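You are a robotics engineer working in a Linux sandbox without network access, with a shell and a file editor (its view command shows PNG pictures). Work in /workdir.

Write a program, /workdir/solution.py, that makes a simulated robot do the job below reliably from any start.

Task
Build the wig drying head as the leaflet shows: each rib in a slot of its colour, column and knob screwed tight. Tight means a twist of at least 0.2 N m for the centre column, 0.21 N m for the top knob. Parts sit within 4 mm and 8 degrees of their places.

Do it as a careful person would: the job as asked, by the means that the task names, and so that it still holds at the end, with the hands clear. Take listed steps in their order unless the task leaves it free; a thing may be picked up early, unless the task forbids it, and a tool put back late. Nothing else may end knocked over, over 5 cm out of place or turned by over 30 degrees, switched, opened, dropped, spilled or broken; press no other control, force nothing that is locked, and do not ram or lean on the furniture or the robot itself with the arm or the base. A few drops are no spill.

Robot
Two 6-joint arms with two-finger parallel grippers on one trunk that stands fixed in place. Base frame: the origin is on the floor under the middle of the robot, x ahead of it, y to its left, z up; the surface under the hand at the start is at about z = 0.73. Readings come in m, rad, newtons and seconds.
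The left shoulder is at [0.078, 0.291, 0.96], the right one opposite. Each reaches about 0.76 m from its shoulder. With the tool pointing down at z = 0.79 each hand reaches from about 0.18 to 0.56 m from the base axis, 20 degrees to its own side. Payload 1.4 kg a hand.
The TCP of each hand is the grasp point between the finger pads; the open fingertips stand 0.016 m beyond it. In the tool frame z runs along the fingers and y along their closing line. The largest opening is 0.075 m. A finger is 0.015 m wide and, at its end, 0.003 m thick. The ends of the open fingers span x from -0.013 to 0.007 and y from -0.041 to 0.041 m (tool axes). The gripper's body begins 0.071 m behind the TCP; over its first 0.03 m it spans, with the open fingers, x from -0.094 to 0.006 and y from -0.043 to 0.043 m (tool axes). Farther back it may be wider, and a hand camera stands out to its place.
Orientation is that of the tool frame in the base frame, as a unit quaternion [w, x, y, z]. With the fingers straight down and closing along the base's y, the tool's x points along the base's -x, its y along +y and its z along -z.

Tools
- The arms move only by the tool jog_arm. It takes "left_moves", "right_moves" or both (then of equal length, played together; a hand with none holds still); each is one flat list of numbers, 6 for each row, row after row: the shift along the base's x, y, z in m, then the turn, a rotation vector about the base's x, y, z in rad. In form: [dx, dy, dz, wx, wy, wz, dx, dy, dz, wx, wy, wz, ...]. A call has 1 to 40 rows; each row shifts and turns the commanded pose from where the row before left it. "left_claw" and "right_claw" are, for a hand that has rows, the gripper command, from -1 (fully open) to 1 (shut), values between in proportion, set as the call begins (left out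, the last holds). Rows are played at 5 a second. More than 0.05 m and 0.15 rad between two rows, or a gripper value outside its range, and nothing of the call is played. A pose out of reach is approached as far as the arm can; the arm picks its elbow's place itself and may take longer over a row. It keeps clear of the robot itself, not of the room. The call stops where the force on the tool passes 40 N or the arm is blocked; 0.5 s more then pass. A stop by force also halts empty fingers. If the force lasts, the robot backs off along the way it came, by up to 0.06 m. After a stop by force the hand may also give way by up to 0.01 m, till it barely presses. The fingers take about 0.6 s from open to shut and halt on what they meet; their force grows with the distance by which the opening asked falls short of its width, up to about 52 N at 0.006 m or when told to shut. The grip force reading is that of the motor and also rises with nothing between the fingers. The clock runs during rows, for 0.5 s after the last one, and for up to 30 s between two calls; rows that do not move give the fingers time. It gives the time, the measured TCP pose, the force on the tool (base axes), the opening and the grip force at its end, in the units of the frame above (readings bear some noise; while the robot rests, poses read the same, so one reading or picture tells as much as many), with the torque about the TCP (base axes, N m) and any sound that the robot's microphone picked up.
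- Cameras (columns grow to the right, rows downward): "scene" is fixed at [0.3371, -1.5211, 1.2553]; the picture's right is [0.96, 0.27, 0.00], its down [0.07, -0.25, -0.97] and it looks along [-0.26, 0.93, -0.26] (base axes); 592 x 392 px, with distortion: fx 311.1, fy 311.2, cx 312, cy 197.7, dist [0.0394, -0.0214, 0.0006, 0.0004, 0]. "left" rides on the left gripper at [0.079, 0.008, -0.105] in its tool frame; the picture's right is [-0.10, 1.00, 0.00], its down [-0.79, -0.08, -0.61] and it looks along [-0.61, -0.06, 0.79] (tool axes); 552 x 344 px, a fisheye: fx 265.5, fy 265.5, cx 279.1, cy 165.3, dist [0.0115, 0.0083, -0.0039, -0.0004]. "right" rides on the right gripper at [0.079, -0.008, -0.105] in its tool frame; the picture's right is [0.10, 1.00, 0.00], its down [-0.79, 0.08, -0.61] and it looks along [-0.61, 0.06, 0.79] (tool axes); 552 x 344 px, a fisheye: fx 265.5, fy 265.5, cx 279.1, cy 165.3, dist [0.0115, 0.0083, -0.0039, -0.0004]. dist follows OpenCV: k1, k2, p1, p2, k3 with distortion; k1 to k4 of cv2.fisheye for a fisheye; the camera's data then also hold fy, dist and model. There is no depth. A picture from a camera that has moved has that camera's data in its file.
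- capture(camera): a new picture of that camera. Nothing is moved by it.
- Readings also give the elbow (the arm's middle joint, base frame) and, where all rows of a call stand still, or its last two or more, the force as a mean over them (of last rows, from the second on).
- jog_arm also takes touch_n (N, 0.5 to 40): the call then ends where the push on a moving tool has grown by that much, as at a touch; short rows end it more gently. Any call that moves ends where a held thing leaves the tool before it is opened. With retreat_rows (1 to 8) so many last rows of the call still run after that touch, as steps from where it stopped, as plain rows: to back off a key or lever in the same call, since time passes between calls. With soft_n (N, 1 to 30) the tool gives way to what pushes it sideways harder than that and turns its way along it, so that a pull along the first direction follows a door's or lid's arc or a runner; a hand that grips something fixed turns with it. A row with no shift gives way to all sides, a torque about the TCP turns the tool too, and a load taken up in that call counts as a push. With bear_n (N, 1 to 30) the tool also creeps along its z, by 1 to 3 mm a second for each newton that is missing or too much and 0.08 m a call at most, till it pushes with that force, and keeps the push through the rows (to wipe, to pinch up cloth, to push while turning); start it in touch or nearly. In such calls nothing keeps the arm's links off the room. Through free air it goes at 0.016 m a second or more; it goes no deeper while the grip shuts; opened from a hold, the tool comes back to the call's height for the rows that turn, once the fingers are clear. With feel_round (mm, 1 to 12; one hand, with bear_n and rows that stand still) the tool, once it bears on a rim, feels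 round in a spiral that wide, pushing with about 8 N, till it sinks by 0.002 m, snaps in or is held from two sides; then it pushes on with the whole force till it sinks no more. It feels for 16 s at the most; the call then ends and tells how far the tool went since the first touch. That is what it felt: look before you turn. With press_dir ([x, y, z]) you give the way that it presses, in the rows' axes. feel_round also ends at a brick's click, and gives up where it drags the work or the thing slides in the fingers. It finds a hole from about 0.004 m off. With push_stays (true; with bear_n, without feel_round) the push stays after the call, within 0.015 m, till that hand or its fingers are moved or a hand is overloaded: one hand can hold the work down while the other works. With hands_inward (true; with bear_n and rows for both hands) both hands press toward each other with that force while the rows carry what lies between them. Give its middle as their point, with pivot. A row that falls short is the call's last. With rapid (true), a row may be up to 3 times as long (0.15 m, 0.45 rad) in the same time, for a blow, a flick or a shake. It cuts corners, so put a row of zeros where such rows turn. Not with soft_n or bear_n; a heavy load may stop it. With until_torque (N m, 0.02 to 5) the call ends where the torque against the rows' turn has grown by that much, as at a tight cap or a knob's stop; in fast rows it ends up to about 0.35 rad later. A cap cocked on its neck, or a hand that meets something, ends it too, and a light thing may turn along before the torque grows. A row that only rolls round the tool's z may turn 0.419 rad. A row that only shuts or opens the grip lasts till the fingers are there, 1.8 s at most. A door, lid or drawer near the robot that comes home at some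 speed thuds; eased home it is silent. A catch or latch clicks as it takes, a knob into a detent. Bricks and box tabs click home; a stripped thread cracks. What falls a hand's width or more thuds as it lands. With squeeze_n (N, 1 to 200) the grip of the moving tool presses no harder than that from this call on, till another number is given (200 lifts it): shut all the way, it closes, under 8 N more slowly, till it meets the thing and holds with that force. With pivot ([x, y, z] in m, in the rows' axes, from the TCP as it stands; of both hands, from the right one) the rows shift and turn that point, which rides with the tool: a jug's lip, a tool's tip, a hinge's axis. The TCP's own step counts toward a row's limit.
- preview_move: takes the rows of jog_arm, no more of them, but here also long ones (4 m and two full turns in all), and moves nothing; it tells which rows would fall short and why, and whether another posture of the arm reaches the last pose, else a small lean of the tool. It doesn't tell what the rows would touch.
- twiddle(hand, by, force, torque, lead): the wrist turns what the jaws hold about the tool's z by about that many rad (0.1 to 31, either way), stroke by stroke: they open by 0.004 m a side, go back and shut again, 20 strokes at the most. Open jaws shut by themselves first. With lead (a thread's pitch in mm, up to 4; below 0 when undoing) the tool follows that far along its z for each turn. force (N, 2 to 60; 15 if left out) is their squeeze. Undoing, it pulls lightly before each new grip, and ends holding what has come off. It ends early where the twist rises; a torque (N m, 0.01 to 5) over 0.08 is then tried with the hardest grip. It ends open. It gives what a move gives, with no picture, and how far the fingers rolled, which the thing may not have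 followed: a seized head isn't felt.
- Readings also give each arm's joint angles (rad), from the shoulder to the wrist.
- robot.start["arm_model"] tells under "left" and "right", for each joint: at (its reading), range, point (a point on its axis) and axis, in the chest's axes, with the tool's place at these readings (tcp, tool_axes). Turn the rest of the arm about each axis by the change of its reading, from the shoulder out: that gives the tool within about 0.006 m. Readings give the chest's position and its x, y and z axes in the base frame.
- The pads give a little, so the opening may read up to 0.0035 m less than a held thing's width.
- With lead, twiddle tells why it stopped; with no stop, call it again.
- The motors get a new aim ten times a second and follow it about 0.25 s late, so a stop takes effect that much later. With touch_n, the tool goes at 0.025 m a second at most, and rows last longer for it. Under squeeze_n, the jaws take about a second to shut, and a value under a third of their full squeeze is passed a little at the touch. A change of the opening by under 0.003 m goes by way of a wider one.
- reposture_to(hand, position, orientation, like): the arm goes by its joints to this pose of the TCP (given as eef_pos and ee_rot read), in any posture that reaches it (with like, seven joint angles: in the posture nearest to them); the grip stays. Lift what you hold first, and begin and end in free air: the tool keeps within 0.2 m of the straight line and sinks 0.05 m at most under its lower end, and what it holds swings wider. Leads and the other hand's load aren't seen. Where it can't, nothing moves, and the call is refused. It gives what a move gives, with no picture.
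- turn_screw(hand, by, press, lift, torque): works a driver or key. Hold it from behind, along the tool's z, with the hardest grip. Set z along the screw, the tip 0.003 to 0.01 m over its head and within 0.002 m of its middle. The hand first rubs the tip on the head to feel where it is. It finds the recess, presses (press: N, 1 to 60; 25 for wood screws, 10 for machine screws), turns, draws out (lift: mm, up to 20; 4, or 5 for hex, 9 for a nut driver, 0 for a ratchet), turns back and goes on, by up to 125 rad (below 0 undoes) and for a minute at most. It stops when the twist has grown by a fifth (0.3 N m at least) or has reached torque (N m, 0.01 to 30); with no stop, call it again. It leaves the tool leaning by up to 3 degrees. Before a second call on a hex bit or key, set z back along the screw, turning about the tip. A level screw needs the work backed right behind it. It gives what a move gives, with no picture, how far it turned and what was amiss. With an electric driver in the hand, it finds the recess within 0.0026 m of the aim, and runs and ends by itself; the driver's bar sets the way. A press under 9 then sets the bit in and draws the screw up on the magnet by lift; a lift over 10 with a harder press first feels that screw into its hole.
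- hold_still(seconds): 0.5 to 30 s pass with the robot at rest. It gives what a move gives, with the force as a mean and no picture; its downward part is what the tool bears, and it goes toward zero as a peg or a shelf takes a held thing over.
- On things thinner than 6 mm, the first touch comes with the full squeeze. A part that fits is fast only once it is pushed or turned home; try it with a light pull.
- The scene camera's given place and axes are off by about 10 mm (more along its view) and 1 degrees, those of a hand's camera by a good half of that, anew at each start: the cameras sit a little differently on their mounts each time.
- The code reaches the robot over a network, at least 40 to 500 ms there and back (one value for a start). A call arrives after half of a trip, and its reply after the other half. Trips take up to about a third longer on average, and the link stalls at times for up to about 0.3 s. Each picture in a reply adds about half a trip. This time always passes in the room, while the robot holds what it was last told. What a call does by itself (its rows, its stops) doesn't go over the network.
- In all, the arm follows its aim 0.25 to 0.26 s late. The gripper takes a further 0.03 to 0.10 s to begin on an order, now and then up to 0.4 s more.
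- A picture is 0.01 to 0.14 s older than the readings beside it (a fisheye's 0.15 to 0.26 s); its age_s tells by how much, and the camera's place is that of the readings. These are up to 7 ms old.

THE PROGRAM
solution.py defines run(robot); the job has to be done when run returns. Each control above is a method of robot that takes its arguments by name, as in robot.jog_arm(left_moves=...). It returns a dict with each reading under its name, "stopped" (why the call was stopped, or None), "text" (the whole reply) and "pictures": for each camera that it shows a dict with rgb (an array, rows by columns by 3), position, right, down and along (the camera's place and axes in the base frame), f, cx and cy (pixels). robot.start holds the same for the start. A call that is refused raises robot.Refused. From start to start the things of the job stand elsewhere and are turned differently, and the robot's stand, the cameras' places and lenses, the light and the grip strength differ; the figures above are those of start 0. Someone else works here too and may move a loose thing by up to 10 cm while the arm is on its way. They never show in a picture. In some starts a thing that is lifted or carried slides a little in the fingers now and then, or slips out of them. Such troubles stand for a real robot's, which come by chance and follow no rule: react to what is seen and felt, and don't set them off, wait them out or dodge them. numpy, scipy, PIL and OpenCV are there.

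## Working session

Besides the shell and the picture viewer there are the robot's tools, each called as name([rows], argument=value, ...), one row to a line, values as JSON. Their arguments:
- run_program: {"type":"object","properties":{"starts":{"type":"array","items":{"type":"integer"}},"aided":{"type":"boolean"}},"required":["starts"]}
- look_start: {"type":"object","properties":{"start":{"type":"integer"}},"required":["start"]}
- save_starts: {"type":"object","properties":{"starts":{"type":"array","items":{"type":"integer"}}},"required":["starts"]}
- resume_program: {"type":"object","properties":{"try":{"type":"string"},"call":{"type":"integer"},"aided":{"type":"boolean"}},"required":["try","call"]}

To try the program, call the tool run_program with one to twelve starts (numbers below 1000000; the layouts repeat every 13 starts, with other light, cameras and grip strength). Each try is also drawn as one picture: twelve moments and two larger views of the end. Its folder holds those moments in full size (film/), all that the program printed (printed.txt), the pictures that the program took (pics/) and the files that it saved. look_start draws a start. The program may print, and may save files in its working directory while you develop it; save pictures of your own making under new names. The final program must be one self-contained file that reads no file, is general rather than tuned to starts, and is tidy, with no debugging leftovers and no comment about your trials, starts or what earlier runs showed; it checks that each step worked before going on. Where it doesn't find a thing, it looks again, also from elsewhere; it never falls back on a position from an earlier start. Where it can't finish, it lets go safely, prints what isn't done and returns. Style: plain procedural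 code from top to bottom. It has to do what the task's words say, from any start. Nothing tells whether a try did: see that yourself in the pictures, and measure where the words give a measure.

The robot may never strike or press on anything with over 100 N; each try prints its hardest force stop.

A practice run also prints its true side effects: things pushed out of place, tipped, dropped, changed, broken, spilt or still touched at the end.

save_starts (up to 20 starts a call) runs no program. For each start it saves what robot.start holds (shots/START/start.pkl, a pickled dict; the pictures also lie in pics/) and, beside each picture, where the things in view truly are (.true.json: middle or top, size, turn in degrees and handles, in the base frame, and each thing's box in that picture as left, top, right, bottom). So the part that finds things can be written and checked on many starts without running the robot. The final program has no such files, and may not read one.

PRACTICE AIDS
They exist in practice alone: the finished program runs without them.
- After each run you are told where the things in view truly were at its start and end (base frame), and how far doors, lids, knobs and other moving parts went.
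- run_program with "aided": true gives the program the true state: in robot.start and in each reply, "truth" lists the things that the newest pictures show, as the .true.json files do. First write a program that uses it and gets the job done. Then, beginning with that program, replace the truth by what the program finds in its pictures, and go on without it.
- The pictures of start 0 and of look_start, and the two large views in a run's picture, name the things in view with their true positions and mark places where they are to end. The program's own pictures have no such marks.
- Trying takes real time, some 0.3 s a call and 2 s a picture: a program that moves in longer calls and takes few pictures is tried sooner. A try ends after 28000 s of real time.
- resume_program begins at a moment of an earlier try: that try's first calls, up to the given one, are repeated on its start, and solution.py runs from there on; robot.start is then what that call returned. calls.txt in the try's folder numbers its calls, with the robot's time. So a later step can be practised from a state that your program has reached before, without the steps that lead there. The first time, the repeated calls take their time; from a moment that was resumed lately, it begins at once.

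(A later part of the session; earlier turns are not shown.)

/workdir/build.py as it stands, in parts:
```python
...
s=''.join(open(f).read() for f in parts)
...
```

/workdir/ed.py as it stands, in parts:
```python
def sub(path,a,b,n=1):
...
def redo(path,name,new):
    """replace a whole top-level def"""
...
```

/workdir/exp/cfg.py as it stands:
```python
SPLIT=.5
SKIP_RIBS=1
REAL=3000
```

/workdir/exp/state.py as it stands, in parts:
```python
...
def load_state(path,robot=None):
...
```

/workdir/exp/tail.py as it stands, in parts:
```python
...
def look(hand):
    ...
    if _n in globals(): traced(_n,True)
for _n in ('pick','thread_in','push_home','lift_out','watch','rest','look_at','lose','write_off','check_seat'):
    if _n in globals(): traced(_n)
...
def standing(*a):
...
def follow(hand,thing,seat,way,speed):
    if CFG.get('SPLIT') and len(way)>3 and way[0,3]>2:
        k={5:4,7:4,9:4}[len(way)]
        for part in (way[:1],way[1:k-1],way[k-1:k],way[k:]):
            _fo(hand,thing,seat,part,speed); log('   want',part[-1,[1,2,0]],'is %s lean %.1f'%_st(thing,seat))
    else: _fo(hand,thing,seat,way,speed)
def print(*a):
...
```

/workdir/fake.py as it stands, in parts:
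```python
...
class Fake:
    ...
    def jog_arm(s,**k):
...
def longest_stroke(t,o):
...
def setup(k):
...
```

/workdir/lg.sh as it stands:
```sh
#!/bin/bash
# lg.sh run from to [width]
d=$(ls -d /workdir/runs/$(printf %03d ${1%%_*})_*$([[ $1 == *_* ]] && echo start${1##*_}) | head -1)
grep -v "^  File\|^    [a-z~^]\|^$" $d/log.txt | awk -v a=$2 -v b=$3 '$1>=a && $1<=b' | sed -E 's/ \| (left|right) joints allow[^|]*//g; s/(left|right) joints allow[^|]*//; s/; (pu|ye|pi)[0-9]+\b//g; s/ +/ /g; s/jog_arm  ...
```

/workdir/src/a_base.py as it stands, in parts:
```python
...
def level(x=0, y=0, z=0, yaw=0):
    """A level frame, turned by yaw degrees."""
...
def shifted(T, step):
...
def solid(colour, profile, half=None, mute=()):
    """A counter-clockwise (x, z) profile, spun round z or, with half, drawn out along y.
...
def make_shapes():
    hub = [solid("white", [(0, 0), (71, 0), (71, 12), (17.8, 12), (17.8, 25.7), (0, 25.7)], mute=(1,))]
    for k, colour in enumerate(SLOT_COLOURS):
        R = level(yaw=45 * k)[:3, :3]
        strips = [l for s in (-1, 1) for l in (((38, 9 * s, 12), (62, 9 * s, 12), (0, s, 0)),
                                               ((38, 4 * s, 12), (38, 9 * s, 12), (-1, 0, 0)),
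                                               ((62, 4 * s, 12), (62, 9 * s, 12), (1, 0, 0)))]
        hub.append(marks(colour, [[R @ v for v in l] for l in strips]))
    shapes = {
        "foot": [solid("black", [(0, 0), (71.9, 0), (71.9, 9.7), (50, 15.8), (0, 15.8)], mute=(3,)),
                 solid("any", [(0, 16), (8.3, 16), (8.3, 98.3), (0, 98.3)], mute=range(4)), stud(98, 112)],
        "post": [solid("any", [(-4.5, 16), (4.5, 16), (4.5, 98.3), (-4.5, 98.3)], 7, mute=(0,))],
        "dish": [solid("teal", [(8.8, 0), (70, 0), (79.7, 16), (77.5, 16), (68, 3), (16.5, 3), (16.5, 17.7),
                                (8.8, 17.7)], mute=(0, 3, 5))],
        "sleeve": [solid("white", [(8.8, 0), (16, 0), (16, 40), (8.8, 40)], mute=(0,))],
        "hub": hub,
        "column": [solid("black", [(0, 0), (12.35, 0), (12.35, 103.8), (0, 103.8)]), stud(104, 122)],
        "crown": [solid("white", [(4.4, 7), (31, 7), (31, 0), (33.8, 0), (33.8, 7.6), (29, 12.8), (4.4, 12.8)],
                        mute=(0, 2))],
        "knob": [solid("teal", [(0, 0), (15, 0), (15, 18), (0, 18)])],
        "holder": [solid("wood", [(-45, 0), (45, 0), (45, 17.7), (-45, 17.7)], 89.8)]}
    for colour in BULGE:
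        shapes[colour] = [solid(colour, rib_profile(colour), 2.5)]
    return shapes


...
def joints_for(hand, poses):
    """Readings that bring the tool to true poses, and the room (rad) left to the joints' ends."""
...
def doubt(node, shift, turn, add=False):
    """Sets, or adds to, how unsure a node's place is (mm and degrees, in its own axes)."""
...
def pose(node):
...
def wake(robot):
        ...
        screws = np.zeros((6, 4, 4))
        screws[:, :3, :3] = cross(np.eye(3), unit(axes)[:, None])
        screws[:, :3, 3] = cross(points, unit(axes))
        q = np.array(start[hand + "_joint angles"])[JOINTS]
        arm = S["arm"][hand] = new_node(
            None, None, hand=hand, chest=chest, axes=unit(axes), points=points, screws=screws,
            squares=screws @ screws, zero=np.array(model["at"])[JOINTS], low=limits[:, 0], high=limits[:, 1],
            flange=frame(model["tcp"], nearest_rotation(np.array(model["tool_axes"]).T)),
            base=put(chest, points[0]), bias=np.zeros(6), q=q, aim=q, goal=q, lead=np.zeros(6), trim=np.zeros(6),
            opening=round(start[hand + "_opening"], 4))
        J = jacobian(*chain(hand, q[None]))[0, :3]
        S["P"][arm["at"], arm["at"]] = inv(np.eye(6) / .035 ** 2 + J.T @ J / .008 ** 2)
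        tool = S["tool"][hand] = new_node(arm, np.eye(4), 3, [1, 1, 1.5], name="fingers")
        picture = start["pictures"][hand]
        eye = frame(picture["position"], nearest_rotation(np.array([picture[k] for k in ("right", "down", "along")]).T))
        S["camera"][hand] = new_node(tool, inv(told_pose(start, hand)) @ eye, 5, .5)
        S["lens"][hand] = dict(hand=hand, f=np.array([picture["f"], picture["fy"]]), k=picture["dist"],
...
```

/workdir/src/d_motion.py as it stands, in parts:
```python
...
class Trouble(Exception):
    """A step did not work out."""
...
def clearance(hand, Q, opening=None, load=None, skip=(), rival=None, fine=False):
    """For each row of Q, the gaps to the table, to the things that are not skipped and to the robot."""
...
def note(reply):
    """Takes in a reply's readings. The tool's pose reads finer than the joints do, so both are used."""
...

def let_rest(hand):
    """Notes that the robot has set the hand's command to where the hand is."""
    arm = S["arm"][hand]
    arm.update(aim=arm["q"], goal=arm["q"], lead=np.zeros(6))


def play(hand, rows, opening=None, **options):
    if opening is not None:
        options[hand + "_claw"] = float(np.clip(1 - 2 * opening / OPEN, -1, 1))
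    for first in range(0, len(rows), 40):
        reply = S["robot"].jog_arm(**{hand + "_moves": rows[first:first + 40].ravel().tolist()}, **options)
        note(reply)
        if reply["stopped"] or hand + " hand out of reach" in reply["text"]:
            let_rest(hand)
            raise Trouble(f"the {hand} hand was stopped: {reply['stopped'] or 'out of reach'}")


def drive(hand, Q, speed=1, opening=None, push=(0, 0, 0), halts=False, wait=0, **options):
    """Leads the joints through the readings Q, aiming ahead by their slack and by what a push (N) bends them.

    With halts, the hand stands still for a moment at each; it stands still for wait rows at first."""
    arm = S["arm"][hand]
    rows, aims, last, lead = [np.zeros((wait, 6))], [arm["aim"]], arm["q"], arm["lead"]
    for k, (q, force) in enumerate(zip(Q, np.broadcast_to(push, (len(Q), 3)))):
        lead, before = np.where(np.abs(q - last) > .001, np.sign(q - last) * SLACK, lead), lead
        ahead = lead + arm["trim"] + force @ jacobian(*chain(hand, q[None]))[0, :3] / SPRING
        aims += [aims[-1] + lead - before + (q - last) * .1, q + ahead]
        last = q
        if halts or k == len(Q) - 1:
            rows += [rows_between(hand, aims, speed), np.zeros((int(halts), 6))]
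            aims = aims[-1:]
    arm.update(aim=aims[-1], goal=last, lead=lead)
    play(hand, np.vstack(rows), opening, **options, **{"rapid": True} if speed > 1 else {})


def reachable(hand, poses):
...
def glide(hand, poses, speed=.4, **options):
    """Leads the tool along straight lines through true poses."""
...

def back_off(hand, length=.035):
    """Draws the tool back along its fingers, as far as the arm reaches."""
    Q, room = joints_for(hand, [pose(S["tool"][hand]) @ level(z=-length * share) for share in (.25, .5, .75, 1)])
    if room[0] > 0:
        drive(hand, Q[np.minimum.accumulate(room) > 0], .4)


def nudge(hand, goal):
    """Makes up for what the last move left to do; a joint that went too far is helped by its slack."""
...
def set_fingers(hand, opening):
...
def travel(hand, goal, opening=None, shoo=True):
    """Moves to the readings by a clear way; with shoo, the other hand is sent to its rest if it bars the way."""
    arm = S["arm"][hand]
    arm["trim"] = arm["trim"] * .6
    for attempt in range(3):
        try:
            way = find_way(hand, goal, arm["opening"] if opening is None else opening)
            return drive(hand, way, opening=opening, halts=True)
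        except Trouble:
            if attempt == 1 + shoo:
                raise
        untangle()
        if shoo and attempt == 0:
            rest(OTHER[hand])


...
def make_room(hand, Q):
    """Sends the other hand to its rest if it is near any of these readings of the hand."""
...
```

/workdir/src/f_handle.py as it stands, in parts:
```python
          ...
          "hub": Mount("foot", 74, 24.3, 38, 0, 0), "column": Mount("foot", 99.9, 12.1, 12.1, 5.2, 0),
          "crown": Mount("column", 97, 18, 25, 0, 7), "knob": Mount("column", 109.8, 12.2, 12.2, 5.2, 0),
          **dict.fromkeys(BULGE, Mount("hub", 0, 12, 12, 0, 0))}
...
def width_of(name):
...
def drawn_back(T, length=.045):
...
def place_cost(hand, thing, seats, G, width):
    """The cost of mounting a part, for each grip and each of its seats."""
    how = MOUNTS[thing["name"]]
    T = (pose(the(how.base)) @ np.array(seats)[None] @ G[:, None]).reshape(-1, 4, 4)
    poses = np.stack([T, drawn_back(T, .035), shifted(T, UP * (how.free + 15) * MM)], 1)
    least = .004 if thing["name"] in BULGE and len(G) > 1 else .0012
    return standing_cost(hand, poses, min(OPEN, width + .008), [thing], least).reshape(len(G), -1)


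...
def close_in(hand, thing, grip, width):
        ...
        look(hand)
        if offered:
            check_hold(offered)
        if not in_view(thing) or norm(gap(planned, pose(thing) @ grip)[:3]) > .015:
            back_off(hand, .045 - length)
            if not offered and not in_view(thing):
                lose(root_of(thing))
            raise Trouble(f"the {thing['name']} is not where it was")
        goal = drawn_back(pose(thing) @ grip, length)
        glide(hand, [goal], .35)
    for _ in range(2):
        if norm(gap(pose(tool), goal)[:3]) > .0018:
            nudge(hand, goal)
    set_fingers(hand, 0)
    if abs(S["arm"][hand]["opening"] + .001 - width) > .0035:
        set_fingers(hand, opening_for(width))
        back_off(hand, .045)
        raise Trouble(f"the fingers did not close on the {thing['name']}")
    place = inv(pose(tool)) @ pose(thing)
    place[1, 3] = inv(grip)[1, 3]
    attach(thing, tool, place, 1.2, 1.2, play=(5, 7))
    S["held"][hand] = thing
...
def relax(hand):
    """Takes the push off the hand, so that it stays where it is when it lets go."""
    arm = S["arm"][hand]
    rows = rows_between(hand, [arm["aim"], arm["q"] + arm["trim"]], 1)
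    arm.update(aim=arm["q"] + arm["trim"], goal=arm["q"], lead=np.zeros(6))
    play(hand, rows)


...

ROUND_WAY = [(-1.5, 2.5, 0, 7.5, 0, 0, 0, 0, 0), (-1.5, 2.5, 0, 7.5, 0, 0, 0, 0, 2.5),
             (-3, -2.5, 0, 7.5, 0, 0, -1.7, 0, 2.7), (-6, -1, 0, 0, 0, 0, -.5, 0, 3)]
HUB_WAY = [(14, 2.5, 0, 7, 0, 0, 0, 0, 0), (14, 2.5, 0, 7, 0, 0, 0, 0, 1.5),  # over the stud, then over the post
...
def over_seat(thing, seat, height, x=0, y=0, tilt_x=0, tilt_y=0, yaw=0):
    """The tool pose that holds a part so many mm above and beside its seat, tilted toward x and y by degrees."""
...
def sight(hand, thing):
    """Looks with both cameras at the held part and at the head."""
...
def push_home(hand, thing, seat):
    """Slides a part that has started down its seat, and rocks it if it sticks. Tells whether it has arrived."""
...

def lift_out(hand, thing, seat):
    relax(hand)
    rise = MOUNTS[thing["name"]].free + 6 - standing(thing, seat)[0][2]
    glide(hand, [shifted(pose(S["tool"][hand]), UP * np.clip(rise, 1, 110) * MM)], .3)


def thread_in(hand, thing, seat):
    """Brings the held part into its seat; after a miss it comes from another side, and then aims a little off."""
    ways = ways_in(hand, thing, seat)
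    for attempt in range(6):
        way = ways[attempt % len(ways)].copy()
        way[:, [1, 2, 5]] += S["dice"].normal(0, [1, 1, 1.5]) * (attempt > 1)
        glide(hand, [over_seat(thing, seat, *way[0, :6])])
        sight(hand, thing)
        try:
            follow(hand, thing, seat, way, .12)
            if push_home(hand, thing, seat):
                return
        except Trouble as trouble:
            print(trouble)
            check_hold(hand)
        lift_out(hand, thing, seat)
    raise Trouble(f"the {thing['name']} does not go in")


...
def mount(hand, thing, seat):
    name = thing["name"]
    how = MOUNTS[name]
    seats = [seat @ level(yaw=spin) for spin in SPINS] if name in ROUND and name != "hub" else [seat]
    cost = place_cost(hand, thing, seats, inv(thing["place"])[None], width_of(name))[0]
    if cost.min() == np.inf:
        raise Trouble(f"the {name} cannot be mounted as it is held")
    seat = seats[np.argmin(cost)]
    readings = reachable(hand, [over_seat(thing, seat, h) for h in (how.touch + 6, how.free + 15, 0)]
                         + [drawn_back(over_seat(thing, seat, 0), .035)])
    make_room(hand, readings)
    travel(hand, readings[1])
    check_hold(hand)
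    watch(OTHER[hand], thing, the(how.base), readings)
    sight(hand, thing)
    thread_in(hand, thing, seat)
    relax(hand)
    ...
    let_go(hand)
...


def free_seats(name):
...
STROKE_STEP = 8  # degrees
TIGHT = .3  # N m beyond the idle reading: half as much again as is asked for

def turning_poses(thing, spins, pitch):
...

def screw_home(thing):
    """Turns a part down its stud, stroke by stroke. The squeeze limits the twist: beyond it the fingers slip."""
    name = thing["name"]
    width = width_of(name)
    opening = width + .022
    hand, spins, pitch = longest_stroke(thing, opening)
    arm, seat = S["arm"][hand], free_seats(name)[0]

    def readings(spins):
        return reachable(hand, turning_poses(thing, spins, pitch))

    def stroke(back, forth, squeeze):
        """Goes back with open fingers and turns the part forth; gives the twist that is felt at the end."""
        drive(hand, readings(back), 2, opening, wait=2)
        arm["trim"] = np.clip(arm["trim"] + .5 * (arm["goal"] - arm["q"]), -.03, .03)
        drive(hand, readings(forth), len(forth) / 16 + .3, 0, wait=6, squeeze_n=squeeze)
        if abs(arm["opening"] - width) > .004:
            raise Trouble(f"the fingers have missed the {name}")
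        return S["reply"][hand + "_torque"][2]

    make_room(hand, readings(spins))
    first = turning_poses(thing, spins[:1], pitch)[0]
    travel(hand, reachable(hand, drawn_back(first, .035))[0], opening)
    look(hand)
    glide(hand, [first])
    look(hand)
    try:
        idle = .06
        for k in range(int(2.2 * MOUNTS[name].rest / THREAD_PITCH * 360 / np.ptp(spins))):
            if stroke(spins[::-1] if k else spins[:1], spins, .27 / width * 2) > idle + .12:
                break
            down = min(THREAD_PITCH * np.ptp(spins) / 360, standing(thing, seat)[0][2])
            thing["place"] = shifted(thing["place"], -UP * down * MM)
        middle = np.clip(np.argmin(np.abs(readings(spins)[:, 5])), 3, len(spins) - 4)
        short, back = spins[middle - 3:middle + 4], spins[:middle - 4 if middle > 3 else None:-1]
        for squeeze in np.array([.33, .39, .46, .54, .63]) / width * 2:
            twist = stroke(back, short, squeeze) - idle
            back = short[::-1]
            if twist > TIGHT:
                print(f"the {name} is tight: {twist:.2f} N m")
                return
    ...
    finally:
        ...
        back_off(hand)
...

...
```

```bash
cd /workdir; cat > t2.py <<'E'
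exec(open('dev.py').read())
for f in ('runs/031_start107/ck_509.pkl','runs/031_start107/ck_562.pkl'):
    load_state(f); k=the('knob'); print(k['place'][:3,3]*1e3, inv(k['place'])[:3,3]*1e3,k['place'][:3,2])
    seats=[free_seats('knob')[0]@level(yaw=s) for s in SPINS]
    T=pose(the('column'))@np.array(seats)@inv(k['place'])
    for U in (T,drawn_back(T,.035),shifted(T,UP*.027)):
        Q,room=joints_for('left',U); print((room*100).round()[::2]); print((clearance('left',Q,.038,np.zeros((0,3)),skip=[k],fine=True)[::2,1]*1e3).round(1))
E
python3 t2.py
```

```text
[ 2.78  0.   21.62] [-0.25 -1.08 21.77] [-0.18 -0.01 -0.98]
[-100. -100.   13.   24.   35.   41.   42.   38.   28.   10. -100. -100.]
[1.5 3.5 3.8 3.8 3.8 3.8 3.8 3.8 3.8 3.8 0.3 6.3]
[-100. -100.   -2.   10.   21.   28.   29.   24.   14.    2. -100. -100.]
[29.6 30.2 32.  32.  32.  32.  32.  32.  32.  32.  27.8 30.5]
[-100. -100.    2.   13.   24.   30.   31.   27.   17.    6. -100. -100.]
[21.9 23.3 25.3 25.3 25.1 25.3 25.3 25.3 25.3 25.3 19.4 27.8]
[ 2.04  2.42 18.98] [ 1.62 -2.04 19.07] [-0.21 -0.04 -0.98]
[-100. -100.    7.   21.   35.   45.   48.   45.   34.    6. -100. -100.]
[0.3 0.  0.  0.  0.  0.  0.  0.  0.  0.  0.  1.5]
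[-100. -100.   -8.    7.   21.   32.   36.   31.   20.    4. -100. -100.]
[33.2 27.2 28.8 28.8 28.8 28.8 28.8 28.8 28.8 28.8 25.1 26.2]
[-100. -100.   -4.   10.   24.   34.   38.   34.   23.    6. -100. -100.]
[18.6 22.8 21.2 21.2 21.2 21.2 21.2 21.2 21.4 21.4 16.2 21.2]
```

```bash
cd /workdir; grep -c "" runs/0[12]*/log.txt runs/03*/log.txt 2>/dev/null | awk -F: '$2>150' | sed 's/runs.//; s/.log.txt//' | tr '\n' ' '; echo; grep -H "left the tool\|slipped" runs/*/log.txt | grep -v "raise\|File" | sed -E 's/runs.//; s/.log.txt//; s/ +/ /g' | cut -c1-200 | head -30; ./lg.sh 31_103 616 670 150 | grep -v "look [lr]" | head -50
```

```text
013_start0:208 019_start9:169 028_start1:158 028_start9:885 031_start100:1193 031_start101:1561 031_start102:1423 031_start103:1142 031_start104:1327 031_start105:1094 031_start106:1298 031_start107:980 
031_start103: 627 1303 jog_arm l 19 [305.8 62.5 965.1] F [-5.5 6.6 -2.3] op 13.0 Tz 0.01 g 0 stopped in row 17 (left hand): the held thing left the tool; the commanded pose is now the measured one lef
031_start103: 630 1305 the left hand was stopped: stopped in row 17 (left hand): the held thing left the tool; the commanded pose is now the measured one
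031_start103: 656 1392 jog_arm l 19 [304.4 65.5 963.8] F [-4.9 5.2 -2.7] op 11.7 Tz -0.04 g 0 stopped in row 17 (left hand): the held thing left the tool; the commanded pose is now the measured one le
031_start103: 659 1394 the left hand was stopped: stopped in row 17 (left hand): the held thing left the tool; the commanded pose is now the measured one
031_start103: 665 1417 jog_arm l 19 [331.2 59.6 963.1] F [ 0.2 0.3 -1.4] op 11.3 Tz 0.03 g 0 stopped in row 19 (left hand): the held thing left the tool; the commanded pose is now the measured one lef
031_start103: 668 1420 the left hand was stopped: stopped in row 19 (left hand): the held thing left the tool; the commanded pose is now the measured one
031_start107: 51 109 jog_arm l 12 [325.7 14.2 853.7] F [ 0.8 -0.2 -0.3] op 0.0 stopped in row 12 (left hand): the held thing left the tool; the commanded pose is now the measured one left joints allow
031_start107: 53 111 the left hand was stopped: stopped in row 12 (left hand): the held thing left the tool; the commanded pose is now the measured one
 616 1267 l 10 [316.1 32.2 960. ] F [ 5.4 -6.7 3.7] op 51.8 
 617 1272 l 15 [313.6 38. 959.5] F [ 4.3 -3.1 2. ] op 29.2 Tz 0.31 g 22 
 618 1275 l 6 [313.2 35.8 959.6] F [-0.6 -0.3 1.9] op 51.9 
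 619 1280 l 15 [310.5 44. 959. ] F [ 3. -0.8 1.1] op 28.9 Tz 0.37 g 27 
 619 1280 the knob is tight: 0.31 N m
 620 1281 l 2 [306.3 42.2 959.7] F [ 1.8 -2.6 2.3] op 51.8 Tz 0.04 g 0 
 621 1282 l 3 [301.5 42.9 988. ] F [-1.9 1.8 -1.1] op 51.8 left hand out of reach, approached as far as the arm can: row 3 (row 3: joint 4 at its end 
 621 1282 the left hand was stopped: out of reach
 621 1282 File "solution.py", line 1113, in back_off
 621 1282 > take_stock
 621 1282 > screw_home knob
 622 1291 l 20 [310.6 33.5 991.5] F [ 2. -2.4 0.5] op 51.8 
 624 1294 l 3 [308.8 36.2 959.7] F [ 3.3 -3.6 4.2] op 51.8 
 626 1297 l 3 [309.1 36. 960.5] F [-2.1 0.9 -1.4] op 51.8 
 627 1303 l 19 [305.8 62.5 965.1] F [-5.5 6.6 -2.3] op 13.0 Tz 0.01 g 0 stopped in row 17 (left hand): the held thing left the tool; the commanded pos
 628 1304 l 2 [306.2 61.8 965.3] F [-2.6 2.6 -1.5] op 51.9 Tz -0.04 g 0 
 629 1305 l 1 [308.6 57.7 979.2] F [-4.4 4.4 -2.3] op 51.9 
 630 1305 the left hand was stopped: stopped in row 17 (left hand): the held thing left the tool; the commanded pose is now the measured one
 630 1305 File "solution.py", line 1857, in stroke
 630 1305 > take_stock
 630 1305 > screw_home knob
 631 1315 l 21 [312.3 31.3 994.2] F [ 2.9 -2.6 1.5] op 51.9 
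 633 1318 l 3 [314.2 31.5 961.2] F [ 1.8 -1. 1.9] op 51.9 
 635 1320 l 3 [314. 31.5 960.1] F [ 1.9 -1.6 2. ] op 51.9 
 636 1327 l 19 [336.6 47.5 963.3] F [ 7.4 -1.8 4.4] op 15.1 Tz 0.04 g 3 
 637 1328 l 2 [320.1 33.7 959.5] F [ 3.2 -2.5 1.8] op 52.3 Tz 0.01 g 0 
 638 1329 l 3 [322.6 30.7 990.5] F [-3.8 4. -2. ] op 52.3 
 639 1329 the fingers have missed the knob
 639 1329 File "solution.py", line 2057, in g
 639 1329 > take_stock
 639 1329 > screw_home knob
 640 1342 l 31 [315. 34.9 990.9] F [0.3 0.4 1.2] op 52.3 
 642 1345 l 3 [315.5 32.9 960.2] F [ 3.8 -3.6 4. ] op 52.3 
 644 1348 l 3 [316. 33.4 960.2] F [ 4.5 -2.6 4. ] op 52.3 
 645 1354 l 19 [316. 33.1 959.7] F [ 1.3 -0.8 1.9] op 28.4 Tz 0.13 g 14 
 645 1354 standing [ 0.2 0.2 -0.6] lean 0.7
 646 1358 l 16 [320.6 35.7 961.2] F [ 5.3 -1.1 3.8] op 51.4 
 647 1365 l 20 [335.3 46.8 962.2] F [2.8 4.2 0.4] op 18.3 Tz 0.08 g 7 
 648 1366 l 2 [320. 33.2 959.5] F [ 1.6 -1. 1.6] op 51.5 Tz 0.02 g 0 
 649 1368 l 3 [317.9 31.8 988.7] F [-4. 3.2 -3.6] op 51.5 
 650 1368 the fingers have missed the knob
 650 1368 File "solution.py", line 2057, in g
 650 1368 > take_stock
 650 1368 > screw_home knob
 651 1381 l 31 [311.4 32.2 992.2] F [-1.6 1.5 -0.8] op 51.5 
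 653 1383 l 3 [311.8 32. 959.8] F [ 2.5 -3.1 1.8] op 51.5 
 655 1386 l 3 [311.9 32.1 959.7] F [ 0.7 -2.2 2. ] op 51.5 
 656 1392 l 19 [304.4 65.5 963.8] F [-4.9 5.2 -2.7] op 11.7 Tz -0.04 g 0 stopped in row 17 (left hand): the held thing left the tool; the commanded po
 657 1393 l 2 [305.9 64. 963.3] F [-1.9 1.4 -0.2] op 51.8 Tz -0.02 g 0 
 658 1394 l 2 [308. 61.6 976.7] F [-4.1 4. -3.1] op 51.8 
```

```bash
cd /workdir; cat ed.py; cat > e1.py <<'E'
from ed import *
sub('a','''        "knob": [solid("teal", [(0, 0), (15, 0), (15, 18), (0, 18)])],''','''        "knob": [solid("teal", [(0, 0), (14.8, 0), (14.8, 13.5), (13.6, 13.5), (13.6, 17.5), (0, 17.5)], mute=(2,))],''')
sub('a',"lead=np.zeros(6), trim=np.zeros(6),","lead=np.zeros(6),")
redo('d','let_rest','')
redo('d','play','''def play(hand, rows, opening=None, **options):
    arm = S["arm"][hand]
    if opening is not None:
        options[hand + "_claw"] = float(np.clip(1 - 2 * opening / OPEN, -1, 1))
    rows = np.diff(np.cumsum(rows, 0).round(4), axis=0, prepend=0)  # the robot keeps four decimals
    for first in range(0, len(rows), 40):
        reply = S["robot"].jog_arm(**{hand + "_moves": rows[first:first + 40].ravel().tolist()}, **options)
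        note(reply)
        if reply["stopped"] or hand + " hand out of reach" in reply["text"]:
            lead = arm["lead"] * (not reply["stopped"])  # the command now lies where the hand has got to
            arm.update(aim=arm["q"] + lead, goal=arm["q"], lead=lead)
            raise Trouble(f"the {hand} hand was stopped: {reply['stopped'] or 'out of reach'}")
''')
sub('d','ahead = lead + arm["trim"] + force','ahead = lead + force')
redo('d','nudge','''def learn(hand, share=.3):
    """After a move through free air, puts a share of its error down to a drift of the robot's command."""
    arm = S["arm"][hand]
    arm["aim"] = arm["aim"] + share * np.clip(arm["q"] - arm["goal"], -.03, .03)


def home_in(hand, goal, speed=.4, near=.0018):
    """Leads the tool to a true pose in free air, and makes up for it if it misses by more than near."""
    glide(hand, [goal], speed)
    for _ in range(2):
        if norm(gap(pose(S["tool"][hand]), goal)[:3]) > near:
            learn(hand, .6)
            drive(hand, reachable(hand, goal))
    learn(hand)
''')
redo('d','back_off','''def back_off(hand, length=.035):
    """Draws the tool back along its fingers, as far as the arm reaches."""
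    Q, room = joints_for(hand, [pose(S["tool"][hand]) @ level(z=-length * share) for share in (.25, .5, .75, 1)])
    if room[0] > .01:
        with suppress(Trouble):
            drive(hand, Q[np.minimum.accumulate(room) > .01], .4)
''')
redo('d','set_fingers','''def set_fingers(hand, opening, **options):
    with suppress(Trouble):  # a hand under strain may be reported short of its pose; the fingers move all the same
        play(hand, np.zeros((1, 6)), opening, **options)
''')
sub('d','''    arm["trim"] = arm["trim"] * .6
''','')
sub('d','''            return drive(hand, way, opening=opening, halts=True)''','''            drive(hand, way, opening=opening, halts=True)
            return learn(hand)''')
sub('f','''        goal = drawn_back(pose(thing) @ grip, length)
        glide(hand, [goal], .35)
    for _ in range(2):
        if norm(gap(pose(tool), goal)[:3]) > .0018:
            nudge(hand, goal)
''','''        home_in(hand, drawn_back(pose(thing) @ grip, length), .35, near=.002 + length / 4)
''')
sub('f','''[arm["aim"], arm["q"] + arm["trim"]], 1)
    arm.update(aim=arm["q"] + arm["trim"], goal''','''[arm["aim"], arm["q"]], 1)
    arm.update(aim=arm["q"], goal''')
sub('f','Mount("column", 109.8, 12.2, 12.2, 5.2, 0)','Mount("column", 110.8, 11.2, 11.2, 8, 0)')
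sub('f','''T = (pose(the(how.base)) @ np.array(seats)[None] @ G[:, None]).reshape(-1, 4, 4)
    poses = np.stack([T, drawn_back(T, .035), shifted(T, UP * (how.free + 15) * MM)], 1)''','''T = (pose(the(how.base)) @ shifted(np.array(seats), UP * how.rest * MM)[None] @ G[:, None]).reshape(-1, 4, 4)
    poses = np.stack([T, drawn_back(T, .035), shifted(T, UP * (how.free - how.rest + 15) * MM)], 1)''')
sub('f','''for h in (how.touch + 6, how.free + 15, 0)]
                         + [drawn_back(over_seat(thing, seat, 0), .035)])''','''for h in (how.touch + 6, how.free + 15, how.rest)]
                         + [drawn_back(over_seat(thing, seat, how.rest), .035)])''')
sub('f','''ROUND_WAY = [(-1.5, 2.5, 0, 7.5, 0, 0, 0, 0, 0), (-1.5, 2.5, 0, 7.5, 0, 0, 0, 0, 2.5),
             (-3, -2.5, 0, 7.5, 0, 0, -1.7, 0, 2.7), (-6, -1, 0, 0, 0, 0, -.5, 0, 3)]''','''ROUND_WAY = [(-1, 2, 0, 7.5, 0, 16, 0, 0, 0), (-1, 2, 0, 7.5, 0, 16, 0, 0, 2),
             (-2, -2.5, 0, 7.5, 0, 6, -2.5, 0, 2.3), (-6, -1, 0, 0, 0, 0, -.7, 0, 3)]''')
sub('f','''        glide(hand, [over_seat(thing, seat, *way[0, :6])])
        sight(hand, thing)
        try:
            follow(hand, thing, seat, way, .12)
            if push_home(hand, thing, seat):
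                return
''','''        home_in(hand, over_seat(thing, seat, *way[0, :6]), near=.003)
        sight(hand, thing)
        try:
            follow(hand, thing, seat, way, .12)
            arrived = push_home(hand, thing, seat)
            if caught(hand) if MOUNTS[thing["name"]].rest else arrived:
                return
''')
sub('f','''def lift_out(''','''def caught(hand):
    """Tells by a light pull whether the held part has caught its thread."""
    low = pose(S["tool"][hand])
    glide(hand, [shifted(low, UP * .01)], .2)
    return pose(S["tool"][hand])[2, 3] - low[2, 3] < .0045


def lift_out(''')
redo('f','screw_home','''def screw_home(thing):
    """Turns a part down its stud, stroke by stroke. The squeeze limits the twist: beyond it the fingers slip."""
    name = thing["name"]
    width = width_of(name)
    opening = width + .022
    hand, spins, pitch = longest_stroke(thing, opening)
    arm, seat = S["arm"][hand], free_seats(name)[0]
    whole = reachable(hand, turning_poses(thing, spins, pitch))
    middle = np.clip(np.argmin(np.abs(whole[:, 5])), 3, len(spins) - 4)

    def stroke(first, last, limit, **options):
        """Turns the part through a stretch of the headings, with a twist up to limit; gives the twist at the end."""
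        Q = reachable(hand, turning_poses(thing, spins, pitch))
        now = np.argmin(norm(Q - arm["q"], axis=1))
        drive(hand, Q[np.linspace(now, first, abs(now - first) + 1).round().astype(int)], 2)
        learn(hand, .5)
        try:
            drive(hand, Q[first:last], (last - first) / 16 + .3, 0, wait=6, squeeze_n=2 * limit / width, **options)
            twist = S["reply"][hand + "_torque"][2] - IDLE
        except Trouble:
            twist = None
        gripped = abs(arm["opening"] - width) < .004
        set_fingers(hand, opening, squeeze_n=200)
        if not gripped:
            raise Trouble(f"the fingers have missed the {name}")
        return twist

    make_room(hand, whole)
    first = turning_poses(thing, spins[:1], pitch)[0]
    travel(hand, reachable(hand, drawn_back(first, .035))[0], opening)
    look(hand)
    home_in(hand, first, near=.003)
    look(hand)
    try:
        limits, firm = [.33, .39, .46, .54, .63], False
        for _ in range(int(2 * MOUNTS[name].rest / THREAD_PITCH * 360 / np.ptp(spins)) + 8):
            if firm:
                twist = stroke(middle - 3, middle + 4, limits[0]) or 0
                if twist > TIGHT:
                    return print(f"the {name} is tight: {twist:.2f} N m")
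                firm = twist > .08
                limits = limits[firm:] or limits
            else:
                twist = stroke(0, len(spins), .27, until_torque=.12)
                firm = twist is None or twist > .12
                down = min(THREAD_PITCH * np.ptp(spins) / 360 * (not firm), standing(thing, seat)[0][2])
                thing["place"] = shifted(thing["place"], -UP * down * MM)
        raise Trouble(f"the {name} does not get tight")
    finally:
        back_off(hand)
        doubt(the("foot"), [1.5, 1.5, 0], [0, 0, 3], add=True)
        doubt(thing, [0, 0, 2], 0, add=True)
        look(hand)
''')
sub('f','''TIGHT = .3 ''','''IDLE = .06  # N m that the wrist reads while it turns a loose part
TIGHT = .3 ''')
E
python3 e1.py; grep -n "trim\|nudge\|let_rest" src/*.py fake.py exp/tail.py
```

```text
def sub(path,a,b,n=1):
    path=path if '/' in path else [f for f in __import__('glob').glob('/workdir/src/%s_*.py'%path)][0]
    s=open(path).read(); assert s.count(a)>=1,(path,a); assert n==0 or s.count(a)==1,('many',path,a); open(path,'w').write(s.replace(a,b))
def redo(path,name,new):
    """replace a whole top-level def"""
    import re,glob
    path=glob.glob('/workdir/src/%s_*.py'%path)[0]; s=open(path).read()
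    m=re.search(r'^def %s\(.*?(?=\n\n\n|\Z)'%name,s,re.S|re.M); assert m,name
    tail=s[m.end():]
    open(path,'w').write(s[:m.start()]+new.strip('\n')+(tail if tail else '\n') if new.strip() else s[:m.start()]+tail.lstrip('\n'))
```

```bash
cd /workdir; cat fake.py | cut -c1-220; cat smoke.py | cut -c1-200; cat build.py
```

```text
"""planner test: kinematic fake robot, perfect knowledge"""
exec(open("/workdir/dev.py").read())
import traceback
class Fake:
    class Refused(Exception): pass
    def __init__(s,start): s.start=start; s.clock=0; s.calls=0; s.looks=0; s.open={h:.075 for h in HANDS}; s.width=None
    def preview_move(s,**k): return {'text':'ok'}
    def jog_arm(s,**k):
        s.calls+=1; r={'stopped':None,'text':''}
        for h in HANDS:
            a=S['arm'][h]; q=a['q']
            if h+'_moves' in k:
                rows=np.reshape(k[h+'_moves'],(-1,6)); s.clock+=len(rows)*.2+.8
                m=3 if k.get('rapid') else 1; assert norm(rows[:,:3],axis=1).max()<=.05*m and norm(rows[:,3:],axis=1).max()<=.15*m
                q=a['goal']
            if h+'_claw' in k:
                s.open[h]=(1-k[h+'_claw'])/2*OPEN or s.width-.001
            T=chain(h,q[None])[0][0]; x,y,z,w=Rotation.from_matrix(T[:3,:3]).as_quat()
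            s.turns=getattr(s,'turns',0)+('squeeze_n' in k); r[h+'_torque']=[0,0,.5*(s.turns>14)]
            r.update({h+'_joint angles':np.insert(q,2,0),h+'_eef_pos':T[:3,3],h+'_ee_rot':[w,x,y,z],h+'_opening':s.open[h]})
        return r
def look(hand):
    S['robot'].looks+=1
    for t in S['things']: t['support']=1
    S['P']=S['P']*.3
    return dict(blind_view(hand),edges=[dict(node=t,weight=np.ones(1),support=1) for t in S['things']])
def read_post(v):
    f=the('foot'); f['shape']=[f['shape'][0],S['shapes']['post'][0],f['shape'][2]]; f['read']=True
_fw=find_way
def find_way(*a):
    t=time.time(); w=_fw(*a)
    if time.time()-t>1.5 or len(w)>3: print('      way %.1f s'%(time.time()-t),len(w))
    return w
_ci=close_in
def close_in(hand,thing,grip,width):
    S['robot'].width=width; T=pose(thing)@grip; q=joints_for(hand,T)
    print('   take',hand[0],thing['name'],'at',(grip[:3,3]*1e3).round(),'pitch %.0f head %.0f'%(np.degrees(np.arccos(-T[2,2])),np.degrees(np.arctan2(T[1,2]-T[1,0],T[0,2]-T[0,0]))),T[:3,3],'room',q[1],flush=True)
    _ci(hand,thing,grip,width)
_ls=longest_stroke
def longest_stroke(t,o):
    r=_ls(t,o); S['robot'].width=o-.022; S['robot'].turns=0; print('   stroke',r[0],r[1][[0,-1]],r[2]); return r
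_ti=thread_in
def thread_in(hand,thing,seat):
    base=the(MOUNTS[thing['name']].base); print('   ways',len(ways_in(hand,thing,seat)))
    T=over_seat(thing,seat,0); q=joints_for(hand,T); o=pose(S['camera'][OTHER[hand]])[:3,3]-pose(thing)[:3,3]
    print('   put ',hand[0],'slot %.0f'%yaw_of(pose(base)@seat),'pitch %.0f head %.0f'%(np.degrees(np.arccos(-T[2,2])),np.degrees(np.arctan2(T[1,2]-T[1,0],T[0,2]-T[0,0]))),'room',q[1],'gaps',clearance(hand,q[0],load=np.z
    _ti(hand,thing,seat)
def setup(k):
    s=pickle.load(open(f'shots/{k}/start.pkl','rb')); R=Fake(s); wake(R); tr=truth_of(k)
    add_=[(n,T) for n,T in tr if n not in BULGE and n!='holder']
    if not any(n=='knob' for n,_ in add_): add_.append(('knob',level(.18,.42,TABLE)))
    if not any(n=='sleeve' for n,_ in add_): add_.append(('sleeve',level(.22,.30,TABLE)))
    for n,T in add_:
        t=new_thing(n,S['table'],inv(pose(S['table']))@T,[1,1,0],[0,0,1]); t.update(proof=[0,0],known=True); S['things'].append(t)
    for side in (1,-1):
        ribs=[(n,T) for n,T in tr if n in BULGE and T[1,3]*side>.1*side]
        assert len(ribs)==4,(k,side,len(ribs))
        H=level(*np.mean([T[:2,3] for _,T in ribs],0),TABLE,yaw_of(ribs[0][1]))@level(.004)
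        h=new_thing('holder',S['table'],inv(pose(S['table']))@H,[1,1,0],[0,0,1]); h.update(proof=[0,0],read=True,known=True); S['things'].append(h)
        S['things']+=[new_thing(n,h,inv(H)@T,.4,1) for n,T in ribs]
    return R
def prebuilt(yaw=None):
    f=the('foot'); read_post(None)
    bearing = np.degrees(np.arctan2(*(WORKPLACE - S["arm"]["left"]["base"][:2])[::-1])); y=yaw_of(pose(f)); y+=(bearing - y) % 45 - 22.5
    f['place']=level(*WORKPLACE,0,y if yaw is None else yaw)
    for n in ('dish','sleeve','hub','column'): attach(the(n),f,free_seats(n)[0],1,1); the(n)['seated']=True
    for h in HANDS: S['arm'][h].update(dict.fromkeys(('q','aim','goal'),reachable(h, pointing([.3, .32 * (1 if h=='left' else -1), 1.04], 0, 10))[0]))
if __name__=='__main__':
  for k in map(int,sys.argv[1:]):
    R=setup(k); t0=time.time(); PRE=os.environ.get('PRE')
    if PRE: prebuilt()
    try:
        for st in STEPS[6 if PRE else 0:]:
            t1=time.time(); c=R.clock; do(st); print(k,st,'cpu %.1f sim %.0f'%(time.time()-t1,R.clock-c),flush=True)
    except Trouble as e: print('TROUBLE',k,st,e); print(''.join(traceback.format_tb(e.__traceback__)[-4:]))
    print('total',k,'cpu %.0f sim %.0f calls %d looks %d'%(time.time()-t0,R.clock,R.calls,R.looks))
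"""runs solution.py's tail offline: kinematic robot, pictures replayed from a run"""
import sys,os,pickle,glob,runpy,numpy as np
os.makedirs('/tmp/smoke',exist_ok=True); os.chdir('/tmp/smoke')
G=runpy.run_path('/workdir/solution.py'); g=G['run'].__globals__
pics=[pickle.load(open(f,'rb')) for f in sorted(glob.glob('/workdir/runs/028_start9/pic_*.pkl'))[:6]]
class R:
    class Refused(Exception): pass
    start=pickle.load(open('/workdir/shots/9/start.pkl','rb')); n=0
    def capture(s,camera):
        if not pics: raise RuntimeError('smoke test over')
        p,t=pics.pop(0); return {'pictures':{camera:p},'truth':t}
    def jog_arm(s,**k):
        r={'stopped':None,'text':'','clock':1}
        for h in g['HANDS']:
            a=g['S']['arm'][h]; q=a['goal']; T=g['chain'](h,q[None])[0][0]; x,y,z,w=g['Rotation'].from_matrix(T[:3,:3]).as_quat()
            r.update({h+'_joint angles':np.insert(q,2,0),h+'_eef_pos':T[:3,3],h+'_ee_rot':[w,x,y,z],h+'_opening':.075,h+'_ft_force':[0,0,0],h+'_torque':[0,0,0],h+'_finger_force':0})
        return r
G['run'](R()); print(open('log.txt').read()[:1500])
import glob,sys
parts=sorted(glob.glob('/workdir/src/[a-y]_*.py'))
s=''.join(open(f).read() for f in parts)
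for tail in sys.argv[1:]: s+='\n'+open(tail).read()
open('/workdir/solution.py','w').write(s)
compile(s,'solution.py','exec'); print(len(s.split('\n')),'lines')
```

```bash
cd /workdir; cat >> fake.py <<'E'
E
python3 - <<'E'
from ed import *
sub('./fake.py',"def setup(k):","_ca=caught\ndef caught(h):\n    low=pose(S['tool'][h]); _ca(h); glide(h,[low]); return True\ndef setup(k):")
sub('./fake.py',"('squeeze_n' in k)","(k.get('squeeze_n',200)<200)")
sub('./fake.py',".5*(s.turns>14)",".5*(s.turns>10)")
sub('./exp/tail.py',"'write_off','check_seat'):","'write_off','check_seat','caught'):")
sub('./exp/tail.py',"k={5:4,7:4,9:4}","k={5:4,7:4,9:4}")
E
printf 'SPLIT=.5\nSKIP_RIBS=1\nREAL=4200\n' > exp/cfg.py; time python3 fake.py 4 | grep -v "^   [twp]" | cut -c1-150; python3 build.py exp/tail.py; python3 smoke.py | head -5 | cut -c1-200
```

```text
4 dish cpu 11.9 sim 46
      way 1.0 s 5
4 foot cpu 1.6 sim 23
4 sleeve cpu 5.2 sim 31
4 hub cpu 6.4 sim 37
4 column cpu 5.3 sim 32
   stroke left [  72 -144] 0
the column is tight: 0.44 N m
4 screw column cpu 3.3 sim 72
4 rib cpu 11.2 sim 55
      way 1.8 s 2
      way 2.0 s 4
4 rib cpu 17.7 sim 45
4 rib cpu 14.3 sim 45
4 rib cpu 51.3 sim 48
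4 rib cpu 5.9 sim 33
      way 2.4 s 3
4 rib cpu 7.3 sim 36
4 rib cpu 8.3 sim 35
4 rib cpu 6.3 sim 30
4 crown cpu 6.6 sim 34
4 knob cpu 7.2 sim 37
   stroke left [  72 -144] 0
the knob is tight: 0.44 N m
4 screw knob cpu 2.9 sim 67
total 4 cpu 173 sim 705 calls 306 looks 131
2125 lines
14 ~~~~~~^^^^^
  File "/workdir/smoke.py", line 10, in capture
    if not pics: raise RuntimeError('smoke test over')
                 ^^^^^^^^^^^^^^^^^^^^^^^^^^^^^^^^^^^^^
RuntimeError: smoke test over
real	2m54.246s
user	2m52.392s
sys	0m0.622s
```

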